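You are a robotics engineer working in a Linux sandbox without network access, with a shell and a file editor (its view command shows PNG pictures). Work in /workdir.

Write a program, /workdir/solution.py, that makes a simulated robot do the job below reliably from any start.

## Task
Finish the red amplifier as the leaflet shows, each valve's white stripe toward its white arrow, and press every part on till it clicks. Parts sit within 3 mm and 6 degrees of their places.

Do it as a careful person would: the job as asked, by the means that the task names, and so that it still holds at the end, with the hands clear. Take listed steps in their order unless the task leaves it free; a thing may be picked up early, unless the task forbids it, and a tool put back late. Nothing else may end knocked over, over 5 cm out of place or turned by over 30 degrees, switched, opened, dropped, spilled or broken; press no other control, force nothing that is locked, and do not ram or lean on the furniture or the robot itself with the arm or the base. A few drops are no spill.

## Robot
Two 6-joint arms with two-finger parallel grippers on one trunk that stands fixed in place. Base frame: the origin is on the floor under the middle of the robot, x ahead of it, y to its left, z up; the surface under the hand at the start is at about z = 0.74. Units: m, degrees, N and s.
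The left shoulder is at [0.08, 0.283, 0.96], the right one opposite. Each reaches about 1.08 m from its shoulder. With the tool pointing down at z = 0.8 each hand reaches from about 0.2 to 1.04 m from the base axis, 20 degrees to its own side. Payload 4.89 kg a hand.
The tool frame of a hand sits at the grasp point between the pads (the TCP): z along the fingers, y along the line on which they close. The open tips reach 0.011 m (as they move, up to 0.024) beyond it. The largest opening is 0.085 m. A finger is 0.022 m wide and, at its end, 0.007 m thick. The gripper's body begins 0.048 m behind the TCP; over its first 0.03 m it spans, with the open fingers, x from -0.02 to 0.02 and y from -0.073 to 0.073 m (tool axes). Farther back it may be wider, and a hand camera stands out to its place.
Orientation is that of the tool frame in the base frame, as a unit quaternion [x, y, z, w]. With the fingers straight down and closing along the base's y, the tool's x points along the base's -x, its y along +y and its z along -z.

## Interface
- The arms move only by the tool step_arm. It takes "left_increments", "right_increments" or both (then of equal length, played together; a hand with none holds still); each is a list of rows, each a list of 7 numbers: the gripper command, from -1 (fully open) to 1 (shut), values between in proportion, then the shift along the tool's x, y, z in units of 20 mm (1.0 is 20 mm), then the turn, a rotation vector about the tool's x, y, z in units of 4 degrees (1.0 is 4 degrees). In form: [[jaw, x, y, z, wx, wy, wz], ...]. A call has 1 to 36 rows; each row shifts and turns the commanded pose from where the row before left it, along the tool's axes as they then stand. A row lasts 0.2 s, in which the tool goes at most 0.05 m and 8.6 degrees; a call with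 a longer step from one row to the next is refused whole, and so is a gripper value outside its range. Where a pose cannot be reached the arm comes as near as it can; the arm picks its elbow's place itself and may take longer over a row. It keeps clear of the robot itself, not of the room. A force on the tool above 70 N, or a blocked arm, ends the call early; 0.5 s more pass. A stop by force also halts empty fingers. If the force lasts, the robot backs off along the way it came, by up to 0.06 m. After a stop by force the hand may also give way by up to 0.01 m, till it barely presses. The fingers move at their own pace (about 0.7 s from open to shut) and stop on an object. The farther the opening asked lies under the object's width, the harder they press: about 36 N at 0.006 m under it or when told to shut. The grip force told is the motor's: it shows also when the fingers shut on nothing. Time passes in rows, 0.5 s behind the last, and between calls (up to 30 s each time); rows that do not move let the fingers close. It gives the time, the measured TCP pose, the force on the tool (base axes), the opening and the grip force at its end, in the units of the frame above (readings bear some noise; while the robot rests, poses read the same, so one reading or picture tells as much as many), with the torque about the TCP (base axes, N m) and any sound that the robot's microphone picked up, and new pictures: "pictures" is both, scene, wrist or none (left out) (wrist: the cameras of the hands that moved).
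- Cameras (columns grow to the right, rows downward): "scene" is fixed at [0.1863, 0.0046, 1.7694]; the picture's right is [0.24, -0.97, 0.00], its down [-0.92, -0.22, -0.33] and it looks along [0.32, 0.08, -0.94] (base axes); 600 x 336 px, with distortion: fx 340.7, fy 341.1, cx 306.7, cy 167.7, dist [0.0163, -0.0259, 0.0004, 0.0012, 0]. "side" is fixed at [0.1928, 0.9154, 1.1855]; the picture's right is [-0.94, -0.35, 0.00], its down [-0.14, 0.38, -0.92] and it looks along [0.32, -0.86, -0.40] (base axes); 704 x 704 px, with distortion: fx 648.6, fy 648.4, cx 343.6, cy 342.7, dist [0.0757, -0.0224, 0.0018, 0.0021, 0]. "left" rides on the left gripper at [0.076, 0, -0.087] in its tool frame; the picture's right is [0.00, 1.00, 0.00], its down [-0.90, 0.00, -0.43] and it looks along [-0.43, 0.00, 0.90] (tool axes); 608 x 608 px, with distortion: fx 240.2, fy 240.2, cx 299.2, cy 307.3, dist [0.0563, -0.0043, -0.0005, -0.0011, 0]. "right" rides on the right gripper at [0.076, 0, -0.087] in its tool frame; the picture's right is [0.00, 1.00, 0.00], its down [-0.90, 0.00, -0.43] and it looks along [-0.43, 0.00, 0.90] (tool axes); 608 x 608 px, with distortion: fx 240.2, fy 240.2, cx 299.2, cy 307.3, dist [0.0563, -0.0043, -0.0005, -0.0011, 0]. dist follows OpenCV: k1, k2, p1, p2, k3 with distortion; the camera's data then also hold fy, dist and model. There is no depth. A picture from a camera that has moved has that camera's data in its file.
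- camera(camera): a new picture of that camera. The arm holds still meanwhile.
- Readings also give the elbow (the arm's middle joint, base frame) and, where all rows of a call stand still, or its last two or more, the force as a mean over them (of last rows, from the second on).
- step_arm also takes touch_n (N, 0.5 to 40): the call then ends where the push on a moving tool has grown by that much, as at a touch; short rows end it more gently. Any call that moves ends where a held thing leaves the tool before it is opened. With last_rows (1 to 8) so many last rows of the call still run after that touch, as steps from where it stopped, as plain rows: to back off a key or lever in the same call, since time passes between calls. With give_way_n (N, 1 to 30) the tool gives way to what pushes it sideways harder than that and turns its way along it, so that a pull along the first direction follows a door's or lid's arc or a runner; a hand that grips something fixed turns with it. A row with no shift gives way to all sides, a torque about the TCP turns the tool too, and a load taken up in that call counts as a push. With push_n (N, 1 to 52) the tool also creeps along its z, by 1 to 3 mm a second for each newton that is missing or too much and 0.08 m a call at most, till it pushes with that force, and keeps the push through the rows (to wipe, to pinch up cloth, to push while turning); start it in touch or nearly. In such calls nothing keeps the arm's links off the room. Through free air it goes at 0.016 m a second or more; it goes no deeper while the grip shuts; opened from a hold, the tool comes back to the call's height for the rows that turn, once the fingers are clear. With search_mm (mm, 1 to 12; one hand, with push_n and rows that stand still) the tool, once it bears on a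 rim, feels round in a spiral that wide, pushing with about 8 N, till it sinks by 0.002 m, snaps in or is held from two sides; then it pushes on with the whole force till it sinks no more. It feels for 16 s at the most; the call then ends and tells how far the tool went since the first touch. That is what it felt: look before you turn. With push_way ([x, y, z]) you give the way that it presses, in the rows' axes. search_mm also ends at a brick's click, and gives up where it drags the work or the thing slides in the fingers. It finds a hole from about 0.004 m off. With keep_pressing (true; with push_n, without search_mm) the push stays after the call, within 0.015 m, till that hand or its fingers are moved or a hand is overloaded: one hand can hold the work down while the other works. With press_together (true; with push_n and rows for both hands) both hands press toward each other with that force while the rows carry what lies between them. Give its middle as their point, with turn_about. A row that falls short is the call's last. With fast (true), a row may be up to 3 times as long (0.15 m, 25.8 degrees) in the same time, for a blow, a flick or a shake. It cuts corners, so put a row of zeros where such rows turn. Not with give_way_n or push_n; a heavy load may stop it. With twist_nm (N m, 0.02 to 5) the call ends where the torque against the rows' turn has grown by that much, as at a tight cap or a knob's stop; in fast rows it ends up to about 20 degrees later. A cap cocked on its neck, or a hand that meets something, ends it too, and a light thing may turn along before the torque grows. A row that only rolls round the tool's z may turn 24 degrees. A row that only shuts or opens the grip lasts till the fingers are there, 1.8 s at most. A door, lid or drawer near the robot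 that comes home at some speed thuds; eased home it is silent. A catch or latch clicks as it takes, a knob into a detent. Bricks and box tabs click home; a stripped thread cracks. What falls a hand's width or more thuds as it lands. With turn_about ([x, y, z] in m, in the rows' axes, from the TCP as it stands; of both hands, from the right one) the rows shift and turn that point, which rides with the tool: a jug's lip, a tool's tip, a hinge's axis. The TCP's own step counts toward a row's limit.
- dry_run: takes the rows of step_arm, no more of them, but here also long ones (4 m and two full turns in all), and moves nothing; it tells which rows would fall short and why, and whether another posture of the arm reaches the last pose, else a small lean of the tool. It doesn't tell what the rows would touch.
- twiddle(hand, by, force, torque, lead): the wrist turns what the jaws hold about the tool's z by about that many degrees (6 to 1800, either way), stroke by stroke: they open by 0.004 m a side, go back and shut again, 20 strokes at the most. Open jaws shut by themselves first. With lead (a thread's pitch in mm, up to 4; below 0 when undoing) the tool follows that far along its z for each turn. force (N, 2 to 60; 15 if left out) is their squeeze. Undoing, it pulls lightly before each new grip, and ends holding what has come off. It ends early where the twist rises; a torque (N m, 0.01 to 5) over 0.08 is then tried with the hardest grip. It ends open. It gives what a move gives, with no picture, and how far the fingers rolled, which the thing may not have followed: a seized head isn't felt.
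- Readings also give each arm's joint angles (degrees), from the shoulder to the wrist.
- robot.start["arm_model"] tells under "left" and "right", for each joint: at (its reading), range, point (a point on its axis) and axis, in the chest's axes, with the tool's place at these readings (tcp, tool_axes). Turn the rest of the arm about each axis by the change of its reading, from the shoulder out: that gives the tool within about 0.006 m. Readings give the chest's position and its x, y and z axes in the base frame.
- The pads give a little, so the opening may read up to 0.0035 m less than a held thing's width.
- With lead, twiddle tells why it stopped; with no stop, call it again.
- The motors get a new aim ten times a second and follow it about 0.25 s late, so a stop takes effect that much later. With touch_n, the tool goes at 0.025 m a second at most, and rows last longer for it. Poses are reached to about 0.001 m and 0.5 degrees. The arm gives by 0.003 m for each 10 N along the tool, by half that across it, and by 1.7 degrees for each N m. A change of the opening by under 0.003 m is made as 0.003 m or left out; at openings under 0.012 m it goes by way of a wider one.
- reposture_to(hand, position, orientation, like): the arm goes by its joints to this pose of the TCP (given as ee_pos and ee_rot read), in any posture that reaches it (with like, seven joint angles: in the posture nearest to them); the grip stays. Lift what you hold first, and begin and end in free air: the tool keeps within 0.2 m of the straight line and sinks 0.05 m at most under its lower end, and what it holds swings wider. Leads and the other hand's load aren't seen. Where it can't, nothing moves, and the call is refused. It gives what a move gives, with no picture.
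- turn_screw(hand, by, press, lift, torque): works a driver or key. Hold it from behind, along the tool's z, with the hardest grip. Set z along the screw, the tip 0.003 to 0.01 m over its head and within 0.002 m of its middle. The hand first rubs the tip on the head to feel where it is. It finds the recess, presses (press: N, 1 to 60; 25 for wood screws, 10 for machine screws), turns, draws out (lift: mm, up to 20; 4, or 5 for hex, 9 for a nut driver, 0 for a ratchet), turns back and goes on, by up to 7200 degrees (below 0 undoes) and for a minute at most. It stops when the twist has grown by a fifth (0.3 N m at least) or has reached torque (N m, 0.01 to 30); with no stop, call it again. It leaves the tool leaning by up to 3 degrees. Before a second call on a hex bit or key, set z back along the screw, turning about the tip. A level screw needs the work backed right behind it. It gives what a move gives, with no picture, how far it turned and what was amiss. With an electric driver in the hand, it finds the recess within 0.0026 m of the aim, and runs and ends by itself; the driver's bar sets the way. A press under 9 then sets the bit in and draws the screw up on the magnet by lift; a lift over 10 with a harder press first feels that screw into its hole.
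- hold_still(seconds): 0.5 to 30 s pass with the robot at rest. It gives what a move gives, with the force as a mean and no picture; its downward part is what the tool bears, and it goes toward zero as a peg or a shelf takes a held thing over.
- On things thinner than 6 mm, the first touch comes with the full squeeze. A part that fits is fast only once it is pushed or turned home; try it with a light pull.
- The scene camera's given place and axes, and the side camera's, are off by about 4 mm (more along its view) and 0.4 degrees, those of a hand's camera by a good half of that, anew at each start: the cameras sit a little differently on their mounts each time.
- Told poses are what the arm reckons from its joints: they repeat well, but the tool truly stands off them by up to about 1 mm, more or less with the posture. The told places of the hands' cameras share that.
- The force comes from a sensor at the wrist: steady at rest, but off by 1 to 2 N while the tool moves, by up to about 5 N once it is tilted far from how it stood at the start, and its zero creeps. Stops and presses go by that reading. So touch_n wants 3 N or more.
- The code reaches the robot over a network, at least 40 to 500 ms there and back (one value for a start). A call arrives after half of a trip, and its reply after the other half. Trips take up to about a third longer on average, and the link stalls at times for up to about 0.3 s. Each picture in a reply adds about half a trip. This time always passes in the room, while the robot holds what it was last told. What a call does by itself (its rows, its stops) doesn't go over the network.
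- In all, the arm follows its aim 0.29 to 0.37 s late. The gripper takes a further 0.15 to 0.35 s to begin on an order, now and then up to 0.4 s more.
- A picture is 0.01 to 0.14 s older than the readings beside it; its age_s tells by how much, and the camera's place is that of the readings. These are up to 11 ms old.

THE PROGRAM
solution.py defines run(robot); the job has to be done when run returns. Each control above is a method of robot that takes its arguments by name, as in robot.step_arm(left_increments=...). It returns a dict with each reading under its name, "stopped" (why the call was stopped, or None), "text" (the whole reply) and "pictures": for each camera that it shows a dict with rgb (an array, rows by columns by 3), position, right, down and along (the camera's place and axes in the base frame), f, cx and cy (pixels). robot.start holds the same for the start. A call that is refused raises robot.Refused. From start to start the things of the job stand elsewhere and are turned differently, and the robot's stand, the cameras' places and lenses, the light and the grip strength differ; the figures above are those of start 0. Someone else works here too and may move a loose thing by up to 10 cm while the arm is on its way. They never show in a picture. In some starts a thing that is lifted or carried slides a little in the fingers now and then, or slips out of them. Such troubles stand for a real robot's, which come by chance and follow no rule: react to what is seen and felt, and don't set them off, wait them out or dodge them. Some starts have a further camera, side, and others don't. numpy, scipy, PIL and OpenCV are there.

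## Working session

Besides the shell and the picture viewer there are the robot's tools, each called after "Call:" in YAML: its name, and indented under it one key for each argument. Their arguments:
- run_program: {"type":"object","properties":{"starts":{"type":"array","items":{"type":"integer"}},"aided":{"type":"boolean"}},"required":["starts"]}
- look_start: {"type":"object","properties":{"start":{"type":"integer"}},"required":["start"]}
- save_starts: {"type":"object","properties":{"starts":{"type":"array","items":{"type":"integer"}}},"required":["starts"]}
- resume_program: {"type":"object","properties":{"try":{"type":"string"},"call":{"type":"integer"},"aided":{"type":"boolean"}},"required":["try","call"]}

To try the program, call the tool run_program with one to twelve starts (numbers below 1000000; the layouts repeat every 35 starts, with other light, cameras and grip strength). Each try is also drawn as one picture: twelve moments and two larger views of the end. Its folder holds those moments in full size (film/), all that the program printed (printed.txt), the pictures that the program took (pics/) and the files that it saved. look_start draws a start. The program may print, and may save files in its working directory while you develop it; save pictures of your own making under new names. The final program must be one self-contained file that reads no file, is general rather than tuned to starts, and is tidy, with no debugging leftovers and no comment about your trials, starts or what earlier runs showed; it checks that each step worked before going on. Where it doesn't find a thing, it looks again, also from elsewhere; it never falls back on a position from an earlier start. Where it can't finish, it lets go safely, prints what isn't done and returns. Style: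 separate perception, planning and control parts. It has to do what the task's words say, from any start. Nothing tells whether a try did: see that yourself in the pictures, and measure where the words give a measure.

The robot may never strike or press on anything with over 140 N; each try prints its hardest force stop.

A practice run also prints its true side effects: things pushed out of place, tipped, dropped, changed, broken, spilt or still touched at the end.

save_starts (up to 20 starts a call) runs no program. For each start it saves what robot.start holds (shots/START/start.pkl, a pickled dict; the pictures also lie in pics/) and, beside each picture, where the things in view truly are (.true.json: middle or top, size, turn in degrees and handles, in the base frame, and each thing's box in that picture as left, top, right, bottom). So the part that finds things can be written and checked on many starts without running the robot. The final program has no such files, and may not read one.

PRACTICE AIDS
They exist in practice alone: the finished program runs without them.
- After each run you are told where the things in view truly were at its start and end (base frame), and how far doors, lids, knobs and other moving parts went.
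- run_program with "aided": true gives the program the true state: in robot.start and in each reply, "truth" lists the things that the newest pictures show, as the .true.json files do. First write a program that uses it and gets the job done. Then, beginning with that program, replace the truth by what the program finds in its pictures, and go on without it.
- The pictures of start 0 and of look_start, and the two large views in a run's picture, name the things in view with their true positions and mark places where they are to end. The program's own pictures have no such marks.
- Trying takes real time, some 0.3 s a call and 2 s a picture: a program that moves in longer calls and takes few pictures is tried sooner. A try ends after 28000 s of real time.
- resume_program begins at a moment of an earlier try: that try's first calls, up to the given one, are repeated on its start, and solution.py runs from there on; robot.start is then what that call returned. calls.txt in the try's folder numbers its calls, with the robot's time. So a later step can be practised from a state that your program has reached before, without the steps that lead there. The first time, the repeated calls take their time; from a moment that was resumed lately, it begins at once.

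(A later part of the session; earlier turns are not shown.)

```bash
cd /workdir/dev; cat src/24* src/26* src/28*
```

```text
def resting_height(shape, centres, axes, boards):
    """How high the centres of round parts lie when they are lowered onto the table and the boards."""
    rotations, heights = frame(axes, ASKEW * MM - UP), np.zeros(len(centres))
    for angle, along in product((0, 45, -45, 90, -90, 180), np.linspace(-0.5, 0.5, 5)):
        offsets = rotations @ (shape.radius * direction(angle) + along * shape.length * UP)
        ground = np.full(len(centres), TABLE)
        for thing in boards:
            _, x, _, y, _, top = thing.shape.boxes[0].ravel()
            p = np.abs(thing.local(centres + offsets))
            ground[(p[:, 0] < x) & (p[:, 1] < y)] = TABLE + top
        heights = np.maximum(heights, ground - offsets[:, 2])
    return heights


def stances(shape, places, boards):
    """The poses in which a round part may rest over the places: lying or propped, upright, and tilted."""
    around = np.arange(0, 360, 45.0 if shape in KNOBS else 15.0)
    ways = [(around, (90, 74, 106) if shape in SHIELDS else [90]), ([0], [0])] + [(around, [30])] * (shape in KNOBS)
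    for bearings, leans in ways:
        centres = np.repeat(places, len(bearings), 0)
        axes = np.array([direction(np.tile(bearings, len(places)), lean) for lean in leans])
        heights = np.array([resting_height(shape, centres, leaning, boards) for leaning in axes])
        centres[:, 2] = heights.min(0)
        if leans == [0]:
            centres[:, 2] = upright_height(shape, centres[:, 2] - shape.length / 2)
        yield centres, frame(axes[heights.argmin(0), np.arange(len(centres))], ASKEW)


def upright_height(shape, ground):
    """How high an upright part's centre is over ground of a height: on a board, valves and the jack stand in holes."""
    sunk = 7 * MM if shape in VALVES else -2 * MM if shape is JACK else 0
    return ground + shape.length / 2 - sunk * (ground > TABLE + MM)


def part_candidates(shape, views, places, boards, count=12):
    """Likely poses of a round part whose middle lies over one of the places."""
    found = []
    for centres, rotations in stances(shape, places, boards):
        scores = match(shape, views, centres, rotations, 2.5 * MM, 2)
        seeds = best_apart(scores, np.hstack([centres, 0.03 * rotations[:, :, 2]]), count, 0.016)
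        found += refine([Thing(shape, centres[i], rotations[i]) for i in seeds], views, 2.5 * MM, 7, 5, 1.5 * MM, free=True)
    found.sort(key=lambda part: -part.score)
    return polish(found[:count] + [flipped(part) for part in found[:count // 2] if abs(part.axis[2]) < 0.7], views)


def flipped(part):
    return replace(part, rotation=part.rotation * [1, -1, -1])


def polish(parts, views):
    return refine(parts, views, 1.5 * MM, 3 if parts[0].shape.length > 0.03 else 7, 8, 0.9 * MM, free=True)


def at_rest(part, views, boards):
    """The part laid level or stood upright on the table or a board, if the views allow that."""
    grounds = TABLE + np.array([0] + [board.shape.boxes[0, 2, 1] for board in boards if board.distance(part.centre) < 0.045])
    if abs(part.axis[2]) < 0.2:
        axis, heights = unit(part.axis * [1, 1, 0]), grounds + part.shape.radius
    elif abs(part.axis[2]) > 0.96:
        axis, heights = UP * np.sign(part.axis[2]), upright_height(part.shape, grounds)
    else:
        return part
    seeds = [Thing(part.shape, np.append(part.centre[:2], height), frame(axis, ASKEW)) for height in heights]
    rested = max(refine(seeds, views, 1.2 * MM, 2, 8, 0.9 * MM), key=lambda seed: seed.score)
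    return replace(rested, score=max(rested.score, part.score)) if rested.score > 0.75 * part.score else part


def overlap(a, b):
    """Whether two round parts would have to share room."""
    core = a.at(np.linspace(-1, 1, 7)[:, None] * UP * max(a.shape.length / 2 - a.shape.radius * 0.7, 0))
    return b.distance(core).min() < 0.5 * a.shape.radius


def choose_parts(candidates, wanted):
    """The best set of candidates, at most one for each wanted shape, of which no two overlap."""
    candidates = sorted(candidates, key=lambda part: -part.score)
    clash = [[a is b or overlap(a, b) or overlap(b, a) for b in candidates] for a in candidates]
    beams = [(0.0, ())]
    for shape in wanted:
        beams += [(total + (part.score + 0.05) * (part.shape.length + 0.2), chosen + (i,)) for total, chosen in beams
                  for i, part in enumerate(candidates) if part.shape is shape and not any(clash[i][j] for j in chosen)]
        beams = sorted({(round(total, 9), tuple(sorted(chosen))) for total, chosen in beams}, reverse=True)[:300]
    return [candidates[i] for i in beams[0][1]]


def busy_places(views, middle, half, solid):
    """Places on the table near `middle` where the views show edges and no solid thing stands."""
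    grid = level_grid(5 * MM, TABLE + 0.02, middle[:2], (half, half))
    busy = cv2.blur(np.maximum(top_map(views, "busy", grid), top_map(views, "busy", grid + 0.02 * UP)), (5, 5))
    return grid[(busy > 0.08) & (clearance(grid, solid) > 6 * MM)
                & (np.linalg.norm((grid - middle)[..., :2], axis=-1) < half)]


def symmetry(views, centre, axis, radii, half_length):
    """How well the edges that run along an axis, at these distances from it, mirror each other in all views alike."""
    marks = 0
    for view in views:
        across = np.append(-radii[::-1], radii)[:, None] * unit(np.cross(axis, view.eye - centre))
        points = centre + across + np.linspace(-half_length, half_length, 40)[:, None, None] * axis
        marks += np.maximum(view.edge_at(points, axis), 0) / len(views)
    return np.mean(marks * marks[:, ::-1])


def centre_cameras(views):
    """Take out the sideways error of the camera that views a gripper: the fingers are mirror images."""
    between = [view for view in views if abs(unit(view.eye)[1]) < 0.3]

    def evenness(shift):
        for view in views:
            view.set_mount(np.array([shift, 0, 0, 0, 0, 0]))
        return symmetry(between, np.zeros(3), UP, np.linspace(0.008, 0.035, 55), 0.025)

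    evenness(max(np.arange(-4, 4.05, 0.1) * MM, key=evenness))


def between_pads(part, slides, swings):
    """Poses that a part takes as it slides (x, z) and swings between the pads, in the tool frame."""
    moves = np.array(list(product(*slides, swings)))
    return part.centre * [1, 0, 1] + moves[:, [0, 0, 1]] * [1, 0, 1], turn([0, 1, 0], moves[:, 2]) @ part.rotation


def fit_in_hand(held, views):
    """What the fingers hold and how, from views all round it in the tool frame."""
    centre_cameras(views)
    held = replace(held, rotation=frame(held.axis * [1, 0, 1], [0, 1, 0]))
    family = next((shapes for shapes in (VALVES, SHIELDS) if held.shape in shapes), [held.shape])
    found = []
    for shape, seed in product(family, [held] if held.shape in KNOBS else [held, flipped(held)]):
        part = replace(seed, shape=shape)
        for slide, swing, steps in ((18 * MM, 45, 13), (3 * MM, 8, 7), (MM, 3, 5)):
            steps = np.linspace(-1, 1, steps)
            centres, rotations = between_pads(part, [slide * steps] * 2, swing * steps)
            scores = match(shape, views, centres, rotations, max(slide / 8, MM))
            scores -= 2 * np.linalg.norm(centres - held.centre, axis=1) + 0.001 * angle_between(rotations[:, :, 2], held.axis) ** 0.75
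            part = Thing(shape, centres[scores.argmax()], rotations[scores.argmax()], scores.max())
        found.append(part)
    part = max(found, key=lambda part: part.score)
    if abs(part.axis[2]) > 0.9:
        side_on = [view for view in views if abs(unit(view.eye)[1]) > 0.3]
        outline = part.shape.radius + np.linspace(-0.6, 0.6, 5) * MM
        for slide, swing in ((2.4 * MM, 3), (0.4 * MM, 1)):
            steps = np.linspace(-1, 1, 13)
            centres, rotations = between_pads(part, [slide * steps, [0]], swing * steps)
            axes = rotations[:, :, 2]
            scores = [symmetry(side_on, *pose, outline, part.shape.length / 2) for pose in zip(centres, axes)]
            best = np.argmax(scores / (1 + (angle_between(axes, held.axis) / 4) ** 2))
            part = replace(part, centre=centres[best], rotation=rotations[best])
    return part


def centre_on_disc(valve, views):
    """The valve slid along the pads till the ends of its mica disc match all views; these are centred on it too."""
    step = 0.1 * MM
    sides, heights = np.arange(-160, 161) * step, np.arange(15.5, 21.1, 0.25) * MM - valve.shape.length / 2
    slides, shifts = np.meshgrid(np.arange(-35, 36) * step, np.arange(-10, 11) * step)
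    acrosses, total = [unit(np.cross(valve.axis, view.eye - valve.centre)) for view in views], 0
    for view, across in zip(views, acrosses):
        points = valve.at(heights[:, None, None] * UP) + sides[:, None] * across
        light = np.log(view.read("light", view.project(points)) + 20)
        ridge = np.tanh(np.maximum(2 * light[5:-5] - light[:-10] - light[10:], 0) / 0.6)
        rise = gaussian_filter(ridge, (1.5, 5), (0, 1))
        ends = np.sqrt(np.maximum(rise[:, :-184], 0) * np.maximum(-rise[:, 184:], 0))    # it is 18.4 mm wide
        total += np.array([np.interp(slides * across[0] + shifts, sides[92:-92], row) for row in ends])
    best = total.max(0).argmax()
    for view, across in zip(views, acrosses):
        view.eye = view.eye - shifts.flat[best] * across
    return valve.shifted([slides.flat[best], 0, 0])


def find_stripe(valve, views):
    """The valve turned so that its x axis points to its white stripe; the score tells how plainly that shows."""
    h, angles = valve.shape.length / 2, np.arange(360.0)
    points = valve.at(10.6 * MM * direction(angles)[:, None] + np.arange(21.5 * MM - h, h - 0.009, 0.5 * MM)[:, None] * UP)
    rises, weight = np.zeros(360), np.full(360, 0.02)
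    for view in views:
        pixels = view.project(points)
        clear, light = view.read("clear", pixels), view.read("light", pixels)
        clear = np.minimum(np.roll(clear, 8, 0), np.roll(clear, -8, 0))
        rise = (gaussian_filter1d(light, 3.5, 0, 1, mode="wrap") * clear).sum(1) / np.maximum(clear.sum(1), 0.1)
        facing = dot(direction(angles), unit(valve.local(view.eye) * [1, 1, 0]))
        trust = np.maximum(facing - 0.5, 0) ** 2 * np.minimum(clear.sum(1) / 6, 1)
        rises += trust * rise
        weight += trust
    rises = gaussian_filter1d(rises / weight, 2, mode="wrap")
    begins, ends = np.roll(rises, 22), -np.roll(rises, -23)    # the stripe is 45 degrees wide
    plainness = np.sqrt(np.maximum(begins, 0) * np.maximum(ends, 0))
    return replace(valve.rolled(angles[plainness.argmax()] + 0.5), score=plainness.max())


def stripe_twist(valve, view):
    """How far the stripe of a standing valve is turned from its x axis, and how plainly it shows, from 0 to 1.

    The stripe tapers over the dome toward the axis, so its outline tells this wherever the valve stands.
    """
    along, twists = np.linspace(0.3, 3, 30), np.arange(-25, 25.1, 0.5)
    radii, depths = (np.interp(along, range(4), knots)[:, None] * MM for knots in ((2, 7.6, 10.6, 10.6), (0, 3.2, 7.5, 14)))

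    def outline(outward):
        edges = [radii * direction(angle) + side * outward * direction(angle + 90) + (valve.shape.length / 2 - depths) * UP
                 for side in (-1, 1) for angle in [twists[:, None] + side * 22.5]]
        return view.project(valve.at(np.hstack(edges)))

    inner, outer, shift = outline(-0.5 * MM), outline(0.5 * MM), 0
    for steps in (np.arange(-12, 13) * 0.7, np.arange(-5, 6) * 0.15):
        shifts = shift + (steps[:, None] + 1j * steps).ravel()
        inside, outside = (np.log(view.read("light", pixels + shifts[:, None, None]) + 20) for pixels in (inner, outer))
        scores = np.tanh((inside - outside) / 0.6).mean(-1)
        shift = shifts[scores.max(1).argmax()]
    return twists[scores.max(0).argmax()], scores.max()


def hole_contrast(knob, views):
    """How much darker the middle of a knob's head is than the ring round it; a doubtful value if no view faces it."""
    contrasts = []
    for view in views:
        if dot(unit(view.eye - knob.centre), knob.axis) > 0.55:
            ring, middle = (view.read("light", view.project(knob.at(radius * direction(np.arange(0, 360, 20.0)) + 9 * MM * UP)))
                            for radius in (7.5 * MM, 1.5 * MM))
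            contrasts.append(np.log((np.median(ring) + 3) / (np.median(middle) + 3)))
    return np.mean(contrasts or [0.25])


def head_up(knob, views):
    """The knob with its ends told apart: the foot has the hole."""
    return min(knob, flipped(knob), key=lambda way: hole_contrast(way, views))


class Bench:
    """What is known of the table and the things on it."""

    def __init__(self):
        self.amplifier = self.leaflet = self.valve_board = self.knob_board = None
        self.floor = self.wall = self.clutter = self.litter = None
        self.fitted = []          # parts that are home, in the amplifier's frame
        self.missing = list(KIT)
        self.candidates = []      # guesses at loose parts
        self.parts = []           # the guesses that fit together best
        self.laid = None          # the part that a hand last put down

    def map(self, views):
        """Find the fixtures in views of the whole table; tell whether all of them show plainly."""
        floor, self.wall = find_room(views)
        self.floor = floor
        self.amplifier = amplifier = find_fixture(AMPLIFIER, views, floor, "red", 0.043, 0.17)
        self.leaflet = find_fixture(LEAFLET, views, floor, "red", 0.035, 0.05, [amplifier])
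        self.knob_board = find_fixture(KNOB_BOARD, views, floor, "wood", 0.012, 0.11, [amplifier])
        self.valve_board = find_fixture(VALVE_BOARD, views, floor, "wood", 0.012, 0.13, [amplifier, self.knob_board])
        known = [amplifier, self.leaflet, self.knob_board, self.valve_board]
        self.clutter = find_clutter([view.without(known + [floor]) for view in views])
        self.litter = find_litter(views)
        self.keep([self.laid] if self.laid else [])
        return min(thing.score for thing in known) > 0.7

    @property
    def boards(self):
        return [self.valve_board, self.knob_board]

    @property
    def home(self):
        return [self.amplifier @ part for part in self.fitted]

    @property
    def fixtures(self):
        return [self.amplifier, self.leaflet, self.wall, self.clutter, *self.boards, *self.home]

    @property
    def things(self):
        return self.fixtures + self.parts

    def keep(self, candidates):
        self.candidates = candidates
        self.parts = choose_parts(candidates, self.missing)

    def mark_laid(self, part):
        self.laid = replace(part, score=0.3)
        self.keep(self.candidates + [self.laid])

    def mark_fitted(self, part):
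        self.fitted.append(part)
        self.missing.remove(part.shape)
        self.keep(self.candidates)

    def forget(self, part):
        if self.laid and overlap(part, self.laid):
            self.laid = None
        self.keep([other for other in self.candidates if not overlap(other, part) and not overlap(part, other)])

    def kin(self, shape, strays):
        """The missing shapes that may lie near one of this shape: those of its board, and others if they may have strayed."""
        return [other for other in dict.fromkeys(self.missing) if strays or board_of(other) is board_of(shape)]

    def on_deck(self, part):
        return bool(self.amplifier.distance(np.append(part.centre[:2], TABLE + 0.02)) < 0)

    def is_likely(self, part):
        """Whether a guess is worth keeping. The amplifier's own sockets and spindles look much like parts."""
        if not self.on_deck(part) or self.laid and overlap(part, self.laid):
            return part.score > 0.02
        x, y, _ = self.amplifier.local(part.centre) / MM
        to_socket = min(np.hypot(x - a, y - b) for a in SOCKET_X for b in (SOCKET_Y, CONTROL_Y))
        return part.score > 0.27 and (abs(part.axis[2]) < 0.8 or to_socket > 15)

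    def find_parts(self, views, shapes, middle, half, count, on_deck=False):
        """Look within `half` of a place for loose parts of some shapes."""
        beyond = copy(self.floor)
        beyond.gap = beyond.gap + 0.02    # a part may overhang the table's edge
        solid = [self.leaflet, self.clutter, beyond, *self.home] + [self.amplifier] * (not on_deck)
        views = [view.without(solid) for view in views]
        places, grounds = busy_places(views, middle, half, solid), self.boards + [self.amplifier] * on_deck
        found = [part for shape in shapes if len(places) for part in part_candidates(shape, views, places, grounds, count)]
        for part in found:
            if part.shape in KNOBS and self.laid and overlap(part, self.laid) and dot(part.axis, self.laid.axis) < -0.7:
                part.rotation = flipped(part).rotation    # a knob's ends were told apart in the hand
        self.keep([part for part in found if self.is_likely(part)] + [
            part for part in self.candidates
            if part.shape not in shapes or np.linalg.norm((part.centre - middle)[:2]) > half])
        return views, grounds

    def free_spots(self, near):
        """Places on the bare table for a part, the roomiest and nearest first."""
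        grid = level_grid(0.015, TABLE, (0.52, 0), (0.26, 0.5)).reshape(-1, 3)
        space = np.minimum(clearance(grid, self.things + [self.floor, self.litter]), 0.07)
        space += 0.2 * np.minimum(clearance(grid, [self.amplifier, self.leaflet, self.floor]), 0.13)
        merit = space - 0.04 * np.linalg.norm(grid - near, axis=1)
        return grid[best_apart(merit, grid, 25, 0.03)]


def board_of(shape):
    return VALVE_BOARD if shape in VALVES + SHIELDS else KNOB_BOARD
```

```bash
cd /workdir/dev; cat src/30* src/32* src/34*
```

```text
# ---------------------------------------------------------------------------------------------
# Planning
# ---------------------------------------------------------------------------------------------

CAMERA = np.array([0.0757, 0.0, -0.087])    # in the tool frame
FULLY_OPEN = 0.085
DOWN = frame(-UP, [-1, 0, 0])


def wrist_of(hand, centre, axis):
    """The wrist's centre seen from the arm's base, the arm's heading, and the axes of joints 2 and 5."""
    wrist = centre - 0.242 * axis - [0.06, 0.42 * SIDE[hand], 0.96]
    radius = np.maximum(np.hypot(wrist[..., 0], wrist[..., 1]), 0.134)
    heading = bearing_of(wrist) + SIDE[hand] * np.degrees(np.arcsin(0.134 / radius))
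    hinge = direction(heading + 90)
    return wrist, heading, hinge, unit(np.cross(axis, hinge))


def posture(hand, pose):
    """For tool poses: the elbow's bend, the wrist's bend, the tool's roll, and points along the forearm."""
    wrist, heading, hinge, knuckle = wrist_of(hand, pose.centre, pose.axis)
    end = wrist - 0.1 * knuckle
    out, up = dot(end, direction(heading)), end[..., 2]
    bend = np.arccos(np.clip((out ** 2 + up ** 2 - 0.425 ** 2 - 0.392 ** 2) / (2 * 0.425 * 0.392), -1, 1))
    lean = np.arctan2(out, up) - np.arctan2(0.392 * np.sin(bend), 0.425 + 0.392 * np.cos(bend))
    elbow = 0.425 * direction(heading, np.degrees(lean))
    x = pose.rotation[..., 0]
    roll = SIDE[hand] * np.arctan2(dot(np.cross(knuckle, x), pose.axis), -dot(knuckle, x))
    inner = direction(heading) * out[..., None] + UP * up[..., None]
    links = np.stack([wrist, end, inner, 0.75 * inner + 0.25 * elbow, (inner + elbow) / 2], -2)
    return (np.degrees(bend), angle_between(-SIDE[hand] * pose.axis, hinge), np.degrees(roll),
            links + [0.06, 0.42 * SIDE[hand], 0.96])


def reach_margin(hand, pose):
    """By how many degrees the arm stays within the useful range of its joints."""
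    elbow, wrist, roll, _ = posture(hand, pose)
    return np.min([elbow - 12, 160 - elbow, wrist - 20, 160 - wrist, 174 - np.abs(roll)], axis=0)


def glide(hand, start, goal, step=0.045, sweep=8.0):
    """Poses along a straight line from start to goal, on which the last joint turns evenly."""
    first, last = posture(hand, start)[2], posture(hand, goal)[2]
    for count in range(int(np.linalg.norm(goal.centre - start.centre) / step) + 1, 200):
        t = np.linspace(0, 1, count + 1)
        centres = start.centre + t[:, None] * (goal.centre - start.centre)
        axes = unit(start.axis + t[:, None] * (goal.axis - start.axis))
        rotations = frame(axes, -wrist_of(hand, centres, axes)[3]) @ turn(UP, -SIDE[hand] * (first + t * (last - first)))
        if np.degrees(Rotation.from_matrix(rotations[:-1].mT @ rotations[1:]).magnitude().max()) < sweep:
            break
    return Pose(centres[1:], rotations[1:])


def tip_reach(opening):
    """How far the fingertips stand beyond the TCP."""
    return np.sqrt(0.0575 ** 2 - (opening / 2 - 0.0057) ** 2) - 0.033


@lru_cache
def finger_balls(opening):
    """The fingers' ends as small balls (x, y, z, radius) in the tool frame."""
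    balls = [(x, y, -z, 1) for x in (-10, -5, 0, 5, 10) for y in (1, 6) for z in (1, 6)]
    balls += [(x, 3.5, -z, 3.5) for x in (-7.5, 0, 7.5) for z in (12, 19, 26, 33)]
    balls += [(x, 10, -z, 4) for x in (-3, 3) for z in (11, 18, 25, 32)]
    balls += [(x, y, -44, 8) for x in (-7, 7) for y in (10, 25)]
    balls = np.array(balls) * MM + [0, opening / 2, tip_reach(opening), 0]
    return np.vstack([balls, balls * [1, -1, 1, 1]])


def finger_corners(opening):
    """The corners of each finger's outline, in the tool frame."""
    corners = np.array(list(product((-12, 12), (0, 10), (1, -50)))) * MM + [0, opening / 2, tip_reach(opening)]
    return corners, corners * [1, -1, 1]


BODY_BALLS = MM * np.array(
    [(x, y, z, 11) for x in (-9, 9) for y, z in product((-64, -43, -21, 0, 21, 43, 64), (-59, -76))]
    + [(0, y, -40, 17) for y in (-52, 52)] + [(0, 0, z, 42) for z in (-105, -135, -165, -195)]
    + [(x, y, -100, 21) for x in (55, 82) for y in (-8, 8)])


def gripper_balls(opening):
    return np.vstack([finger_balls(round(opening, 4)), BODY_BALLS])


def part_balls(part):
    """Balls that fill a round part."""
    radius = min(part.shape.radius, part.shape.length / 2)
    points = part.at(np.linspace(-1, 1, 5)[:, None] * UP * (part.shape.length / 2 - 0.7 * radius))
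    return np.column_stack([points, np.full(5, part.shape.radius)])


class Balls:
    """Balls as an obstacle."""

    def __init__(self, pose, balls):
        self.centres, self.radii = pose.at(balls[:, :3]), balls[:, 3]

    def distance(self, points):
        return np.min([np.linalg.norm(points - c, axis=-1) - r for c, r in zip(self.centres, self.radii)], axis=0)


def room(poses, balls, things):
    """The least gap between balls that ride on the poses and the things or the table."""
    points = poses.at(balls[:, :3])
    return np.min(np.minimum(clearance(points, things), points[..., 2] - TABLE) - balls[:, 3], axis=-1)


def arm_room(hand, poses, things):
    """The least gap between the wrist and forearm and the things or the table."""
    links = posture(hand, poses)[3]
    return np.min(np.minimum(clearance(links, things), links[..., 2] - TABLE), axis=-1) - 0.07


def plan_routes(hand, start, goal, balls, things):
    """Ways from start to goal that keep clear, as lists of waypoints: the straight one, then ever higher ones."""
    need = min(0.015, 0.7 * room(start, balls, things), 0.7 * room(goal, balls, things)) - MM
    routes = [[goal]]
    for height in (0.9, 0.97, 1.04, 1.11):
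        above = [pose.shifted(UP * max(height - pose.centre[2], 0)) for pose in (start, goal)]
        middle = (above[0].centre + above[1].centre) / 2
        routes += [[*above, goal], [above[0], Pose(np.array([0.45, *middle[1:]]), goal.rotation), above[1], goal]]
    for route in routes:
        legs = [glide(hand, a, b, 0.015) for a, b in zip([start] + route, route)]
        if all(room(leg, balls, things).min() > need and arm_room(hand, leg, things).min() > 0 for leg in legs):
            yield route



@dataclass
class Grasp:
    pose: Pose
    width: float
    opening: float
    merit: float
    firm: bool    # fit for working on the part; else it only serves to lay the part out in the open


def top_grip(shape):
    """How far down from its head a part is best gripped, and how far at the least."""
    best, least = {SHORT_VALVE: (18, 17), TALL_VALVE: (32, 20), SHORT_SHIELD: (22, 14), TALL_SHIELD: (30, 14),
                   JACK: (16, 11)}.get(shape, (13, 8))
    return best * MM, least * MM


def tool_on(spin, pitch, along, depth, width):
    """Tool poses in a round part's frame. Pitch 0 comes from the head, 90 from the side that spin names.

    The fingers' middle line meets the part's axis at `along`, and their tips end `depth` past that point.
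    """
    z, y = -direction(spin, pitch), direction(np.add(spin, 90))
    centre = np.multiply.outer(along, UP) + z * np.asarray(depth - tip_reach(width))[..., None]
    return Pose(centre, frame(z, np.cross(y, z)))


def end_grasps(shape, end):
    """Grasps of a standing part by the end that is up (1 for the head): poses, width, worths and firmness."""
    best, least = top_grip(shape)
    if end < 0:
        best, least = np.clip(shape.length - least - 2 * MM, 7 * MM, 0.03), 7 * MM
    spin, lean, depth = np.array(list(product(range(0, 180, 15), (0, 14, -14, 27, -27), np.linspace(least, best, 4)))).T
    poses = tool_on(spin, 90 - 90 * end + lean, end * (shape.length - depth) / 2, depth / 2, 2 * shape.radius)
    return poses, 2 * shape.radius, 6 * depth / best - (lean != 0) * (3 + 0.05 * np.abs(lean)), lean == 0


def side_grasps(shape):
    """Grasps across a lying part. A firm one is deep and leaves the head free for the other hand."""
    h, (best, least) = shape.length / 2, top_grip(shape)
    rows, foot = [], -h + 7 * MM * (shape in VALVES)
    frees = [*np.linspace(least, min(best + 0.012, shape.length - 9 * MM), 5) + 2 * MM, least / 2, -2 * MM, -7 * MM]
    for spin, pitch, depth, free in product((0, 10, -10, 18, -18, 25, -25, 31, -31), (90, 72, 108, 125),
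                                            np.linspace(MM, shape.radius - 2 * MM, 6), frees):
        sine, slant = np.sin(np.radians(pitch)), abs(np.tan(np.radians(pitch - 90)))
        along = h - free - 11 * MM / sine - slant * (depth if pitch > 90 else shape.radius + 8 * MM)
        touch = min(along + 11 * MM / sine, h) - max(along - 11 * MM / sine, foot)
        firm = depth > 2.5 * MM and free > least
        if touch > min(12 * MM, 0.35 * shape.length):
            rows.append((spin, pitch, along, depth, firm, 0.4 * (min(depth / MM, 6) + depth / MM) + 0.1 * touch / MM
                         + (2 * min(free / best, 1) if firm else -2) - 0.03 * abs(pitch - 90) - 0.02 * abs(spin)))
    spin, pitch, along, depth, firm, worth = np.array(rows).T
    return tool_on(spin, pitch, along, depth, 2 * shape.radius), 2 * shape.radius, worth, firm > 0


def length_grasps(shape):
    """Grasps of a lying part by its two ends, for where something close beside it bars the fingers."""
    spin, aside, depth = np.array(list(product(range(-36, 37, 12), np.arange(-6, 7, 2) * MM, np.array([8, 6, 4]) * MM))).T
    poses = tool_on(spin, 90, 0 * depth, depth, shape.length).rolled(90.0)
    worth = 0.6 * np.minimum(depth / MM, 6) - 0.02 * np.abs(spin) - 0.15 * np.abs(aside / MM)
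    return poses.shifted(poses.rotation[:, :, 0] * aside[:, None]), shape.length, worth, depth < 0


def plan_grasps(hand, part, fixtures, parts, tried=(), give=0.0):
    """Grasps of a part that keep clear of everything else, or within `give` of clear; the best come first.

    Those that are like one that was tried count for less.
    """
    fixtures, near, parts = ([thing for thing in things if thing is not part and thing.distance(part.centre) < span]
                             for things, span in ((fixtures, 0.5), (fixtures, 0.12), (parts, 0.12)))
    standing = abs(part.axis[2]) > 0.65
    kinds = [end_grasps(part.shape, np.sign(part.axis[2]))] if standing else [side_grasps(part.shape), length_grasps(part.shape)]
    grasps = []
    for (inner, width, worth, firm), roll in product(kinds, (0.0, 180.0)):
        poses = (Pose(part.centre, frame(part.axis, UP + MM * ASKEW)) @ inner).rolled(roll)
        reach = np.minimum(reach_margin(hand, poses), reach_margin(hand, poses.ahead(-0.06)))
        body = np.minimum(room(poses, BODY_BALLS, fixtures + parts) - 2 * MM, arm_room(hand, poses, fixtures)) + give
        worth = worth + 0.1 * np.minimum(reach, 15) - 0.02 * angle_between(poses.axis, -UP)
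        for old in tried:
            worth -= 4 * np.exp(-np.sum(((poses.centre - old.centre) / 0.006) ** 2, 1)
                                - np.sum((poses.rotation - old.rotation) ** 2, (1, 2)) / 0.15)
        usable = (reach > 0) & (body > 0)
        poses, worth, firm = poses[usable], worth[usable], firm[usable]

        def finger_room(opening, back):
            balls, way = finger_balls(opening), poses.ahead(-back)
            return np.minimum(room(way, balls, near), room(way, balls, parts) + 0.7 * MM) + give

        shut = np.minimum(finger_room(width, 0), body[usable])
        for opening in np.minimum(width + np.array([16, 11, 7]) * MM, FULLY_OPEN):
            gap = np.min([shut] + [finger_room(opening, back) for back in (0, 0.012, 0.03)], axis=0) / MM
            merit = worth + 1.5 * np.minimum(gap, 2) + 0.3 * np.minimum(gap, 6) + 0.15 * (opening - width) / MM
            grasps += [Grasp(poses[i], width, opening, merit[i], firm[i]) for i in np.flatnonzero(gap > 0.2)]
    return sorted(grasps, key=lambda grasp: -grasp.merit)[:40]


@dataclass(eq=False)
class Seat:
    """Where a part goes, in the amplifier's frame, and how it meets its place."""
    name: str
    part: Thing     # a valve's x axis points to its stripe
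    entry: float    # this far over its seat, the part begins to pass what takes it
    caught: float   # if it first touches lower than this, it is in and only wants pressing


def seat(name, shape, x, y, z, entry, caught):
    return Seat(name, Thing(shape, np.array([x, y, z]) * MM, turn(UP, -90.0)), entry * MM, caught * MM)


STEPS = [
    seat("short valve", SHORT_VALVE, 0, SOCKET_Y, 60.5, 20, 6),
    seat("left tall valve", TALL_VALVE, -64, SOCKET_Y, 71.5, 20, 6),
    seat("right tall valve", TALL_VALVE, 64, SOCKET_Y, 71.5, 20, 6),
    seat("short shield", SHORT_SHIELD, 0, SOCKET_Y, 68, 46, 8),
    seat("left tall shield", TALL_SHIELD, -64, SOCKET_Y, 79, 68, 8),
    seat("right tall shield", TALL_SHIELD, 64, SOCKET_Y, 79, 68, 8),
    seat("volume knob", VOLUME_KNOB, -64, CONTROL_Y, 54, 13, 9.7),
    seat("tone knob", TONE_KNOB, 0, CONTROL_Y, 54, 13, 9.7),
    seat("jack adapter", JACK, 64, CONTROL_Y, 42, 32, 25),
]


def usable(hand, poses, balls, things, gap):
    """Which poses the arm reaches with the given gap between the tool and the things."""
    return (reach_margin(hand, poses) > 2) & (room(poses, balls, things) > gap) & (arm_room(hand, poses, things) > 0)


def viewing_pose(target, toward, distance, bearing):
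    """The tool pose whose camera sees a target from a direction, in the middle of its clear field."""
    rotation = frame(-np.asarray(toward), bearing)
    return Pose(target + unit(toward) * np.asarray(distance)[..., None] - rotation @ CAMERA, rotation)


def plan_vantages(hand, target, distance, bearing, lean, things, yaw=180.0):
    """Tool poses for a look at a target, as near as can be to the wish, with nothing in the way."""
    swing, tilt, farther, spin = np.array(list(product(
        (0, 25, -25, 50, -50, 90, -90), (1, 0.6, 0.2), (1, 1.15, 1.35, 1.6), range(-180, 180, 45)))).T
    toward = direction(bearing + swing, lean * tilt)
    poses = viewing_pose(target, toward, distance * farther, direction(yaw + spin))
    sight = clearance(target + toward[:, None] * np.linspace(0.03, 0.15, 7)[:, None], things).min(1)
    cost = np.abs(swing) / 50 + 2 * (1 - tilt) + 4 * farther + np.abs(spin) / 150 - 100 * np.minimum(sight, 0.015)
    good = usable(hand, poses, gripper_balls(FULLY_OPEN), things, 0.02)
    return [poses[i] for i in np.argsort(cost) if good[i]][:12]


def meeting_places(hand):
    """Poses in free air for a part on which both hands work, the handiest first.

    The z axis leans toward the hand, and the x axis points to the other one.
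    """
    side = SIDE[hand]
    for lean, swing, z, x, y in product((45, 25, 65, 90), (0, 25, -25), (0.95, 1.03), (0.48, 0.4, 0.58), (0, 0.1, -0.1)):
        yield Pose(np.array([x, y, z]), turn(UP, swing) @ frame(direction(90 * side, lean), [0, -side, 0.01]))


def plan_showings(hand, held, things):
    """Four poses, a quarter turn apart, in which a hand shows its part, and one for the other hand to look from."""
    balls = gripper_balls(FULLY_OPEN)
    for place in meeting_places(hand):
        tool = Pose(place.centre, frame(-place.axis, place.rotation[:, 0])).ahead(-held.centre[2])
        roll = posture(hand, tool)[2]
        shows = tool.rolled(SIDE[hand] * (roll - np.sort(wrap(roll + np.arange(0, 360, 90))).clip(-171, 171)))
        shows.centre = np.tile(tool.centre, (4, 1))
        viewer = viewing_pose(place.centre, place.rotation[:, 0], 0.13, place.axis)
        if usable(hand, shows, balls, things, 0.03).all() and usable(OTHER[hand], viewer, balls, things, 0.02):
            yield list(shows), viewer


def is_upright(held):
    """Whether a part sits in the fingers as it is to be fitted: along the tool, head in, and deep enough."""
    depth = tip_reach(2 * held.shape.radius) - held.centre[2] + held.shape.length / 2
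    best, least = top_grip(held.shape)
    return held.axis[2] < -0.98 and abs(held.centre[0]) < 7 * MM and least - 3 * MM < depth < best + 7 * MM


def plan_handovers(hand, held, things):
    """Poses of the giving and the taking hand, which grips from the head, across the giver's fingers."""
    shape, (best, least) = held.shape, top_grip(held.shape)
    part = Pose(held.centre, frame(held.axis, np.cross([0, np.copysign(1, held.axis[0]), 0], held.axis)))
    fingers = finger_balls(2 * shape.radius)
    points = part.local(fingers[:, :3])
    near = np.abs(points[:, 0]) < shape.radius + 0.02
    depth = min(best, shape.length / 2 - np.max(points[near, 2] + fingers[near, 3]) - 2 * MM)
    if depth < least - 2 * MM:
        return
    grips = part @ tool_on(np.array([90, -90]), 0, np.full(2, shape.length / 2), depth, 2 * shape.radius)
    balls = gripper_balls(0.06)
    for place in meeting_places(OTHER[hand]):
        giver = place @ part.inverse()
        for taker in sorted(giver @ grips, key=lambda pose: pose.rotation[0, 0]):
            if usable(hand, giver, balls, things, 0.03) and usable(OTHER[hand], taker, balls, things, 0.03) \
                    and room(taker, balls, [Balls(giver, BODY_BALLS)]) > 0:
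                yield giver, taker


def plan_fittings(hand, held, place, things):
    """Poses of a part in its place, turned as it may be, that leave the hand room; the best come first."""
    rolls = np.array([0, 1, -1, 2, -2.0]) if held.shape in VALVES else np.arange(0, 360, 15.0)
    poses = Pose(place.centre, place.rotation).rolled(rolls) @ held.inverse()
    gap = np.min([room(poses.ahead(-back), gripper_balls(2 * held.shape.radius + 0.012), things) for back in (0, 0.04)], 0)
    reach = reach_margin(hand, poses)
    merit = np.minimum(gap, 0.012) / MM + 0.1 * np.minimum(reach, 30) if len(rolls) > 5 else -np.abs(rolls)
    good = (reach > 0) & (gap > -4 * MM) & (arm_room(hand, poses, things) > 0)
    return [rolls[i] for i in np.argsort(-merit) if good[i]]


def plan_layings(hand, held, opening, spots, things):
    """Tool poses that set a held part down on one of the spots: standing if it is held along the tool, else lying."""
    standing = abs(held.axis[2]) > 0.8
    up = -np.sign(held.axis[2]) * held.axis if standing else held.axis * held.axis[2] - UP
    rest = Pose(held.centre, frame(up, [1, 0.01, 0]))
    for spot in spots:
        height = held.shape.length / 2 if standing else held.shape.radius
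        poses = Pose(spot + height * UP, turn(UP, np.arange(0, 360, 30.0))) @ rest.inverse()
        good = usable(hand, poses.shifted(0.02 * UP), gripper_balls(opening), things, 0.008)
        yield from sorted(poses[good], key=lambda pose: -reach_margin(hand, pose))[:2]
```

```bash
cd /workdir/dev; cat src/50*
```

```text
# ---------------------------------------------------------------------------------------------
# Control
# ---------------------------------------------------------------------------------------------

HEADROOM = 0.125    # nothing but the leaflet stands higher over the table


class Setback(Exception):
    """A step did not work out; it may be tried again."""


class Arm:
    """One arm with its gripper and camera. Every move starts from the pose that was last measured."""

    def __init__(self, robot, hand):
        self.robot, self.hand, self.reply = robot, hand, robot.start
        self.opening = FULLY_OPEN
        self.mount = np.zeros(6)
        self.held = None    # the part in the fingers, placed in the tool frame
        self.clicked = False

    def read(self, name):
        return np.array(self.reply[f"{self.hand}_{name}"], float)

    @property
    def pose(self):
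        return Pose(self.read("ee_pos"), Rotation.from_quat(self.read("ee_rot")).as_matrix())

    @property
    def width(self):
        return float(np.clip(self.read("gripper_width"), 0, FULLY_OPEN))

    @property
    def balls(self):
        return np.vstack([gripper_balls(self.width), *([part_balls(self.held)] if self.held else [])])

    def rows(self, poses):
        jaw, rows = 1 - 2 * self.opening / FULLY_OPEN, []
        for before, after in zip([self.pose, *poses], poses):
            step = before.inverse() @ after
            rows.append([jaw, *step.centre / 0.02, *Rotation.from_matrix(step.rotation).as_rotvec(degrees=True) / 4])
        return np.array(rows).tolist()

    def play(self, poses, **options):
        """Go through poses; tell whether the robot stopped early."""
        rows = self.rows(list(poses))
        for first in range(0, len(rows), 36):
            self.reply = self.robot.step_arm(**{f"{self.hand}_increments": rows[first:first + 36]}, **options)
            self.clicked |= any(sound in str(self.reply.get("heard")) for sound in ("snap", "click"))
            if self.held and self.width < 4 * MM:
                name, self.held = self.held.shape.name, None
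                raise Setback(f"the {name} slipped out of the {self.hand} hand")
            if self.reply["stopped"]:
                return True
        return False

    def path(self, waypoints, *strides):
        return [pose for a, b in zip([self.pose, *waypoints], waypoints) for pose in glide(self.hand, a, b, *strides)]

    def can_follow(self, waypoints):
        try:
            answer = self.robot.dry_run(**{f"{self.hand}_increments": self.rows(self.path(waypoints, 0.12, 30))})
        except self.robot.Refused:
            return False
        return "fall short" not in answer["text"]

    def move(self, *waypoints):
        """Go through free air: briskly where the tool is high or backs away, else ready to stop at a touch."""
        poses, balls = self.path(waypoints), self.balls

        def is_risky(step):
            before, after = step
            way = unit(after.centre - before.centre)
            return room(after, balls, []) < HEADROOM and way[2] < 0.95 and dot(way, after.axis) > -0.95

        for risky, steps in groupby(zip([self.pose, *poses], poses), is_risky):
            if self.play([after for _, after in steps], **({"touch_n": 12} if risky else {})):
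                raise Setback(f"the {self.hand} arm was stopped on its way: {self.reply['stopped']}")
        if np.linalg.norm(self.pose.centre - waypoints[-1].centre) > 0.012:
            raise Setback(f"the {self.hand} arm fell short")

    def travel(self, goals, things):
        """Go to the first of the goals to which there is a clear way; tell which it was."""
        for index, goal in enumerate(goals):
            for route in plan_routes(self.hand, self.pose, goal, self.balls, things):
                if self.can_follow(route):
                    self.move(*route)
                    return index
        raise Setback(f"the {self.hand} arm found no clear way")

    def settle(self, goal):
        """Go to a pose nearby and take out what error is left."""
        for _ in range(3):
            error = self.pose.inverse() @ goal
            if np.linalg.norm(error.centre) < 0.25 * MM and Rotation.from_matrix(error.rotation).magnitude() < 0.004:
                return
            self.move(goal)

    def feel(self, goal, force=4.0, step=0.004):
        """Go toward a pose; tell whether the tool touched something on the way."""
        return self.play(self.path([goal], step), touch_n=force)

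    def seek(self):
        """Feel round in a spiral, with a light push, till the held part sinks past the rim on which it stands."""
        self.play([self.pose] * 2, push_n=8, search_mm=4)

    def press(self, goal, force=30.0):
        """Press toward a pose, which the arm's give keeps it from, and ease off."""
        unloaded = self.read("ft_force")
        self.feel(goal, force, 0.002)
        for _ in range(3):
            load = (self.read("ft_force") - unloaded)[2]
            if load > 3:
                self.play([self.pose.shifted(UP * load / 3500)])

    def tug(self):
        """Pull lightly on the held part; tell whether it holds fast."""
        unloaded = self.read("ft_force")
        self.play([self.pose.shifted(3 * MM * UP)])
        return (unloaded - self.read("ft_force"))[2] > 4

    def grip(self, opening):
        self.opening = float(np.clip(opening, 0, FULLY_OPEN))
        self.play([self.pose])

    def open(self):
        if self.opening < FULLY_OPEN or self.width < FULLY_OPEN - 3 * MM:
            self.grip(FULLY_OPEN)

    def take(self, part, width):
        """Shut the fingers on a part, if they meet something of the right width."""
        opening = self.opening
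        self.grip(0)
        if not -4 * MM < self.width - width < 4 * MM:
            self.grip(opening)
            raise Setback(f"the {self.hand} hand missed the {part.shape.name}")
        self.held = self.pose.inverse() @ part

    def let_go(self, play=0.014):
        """Open the fingers a little; tell where the part was left."""
        part, self.held = self.pose @ self.held, None
        self.grip(self.width + play)
        return part

    def look(self, rows=CLEAR_ROWS):
        return View(self.robot.camera(camera=self.hand)["pictures"][self.hand], self.mount, rows)
```

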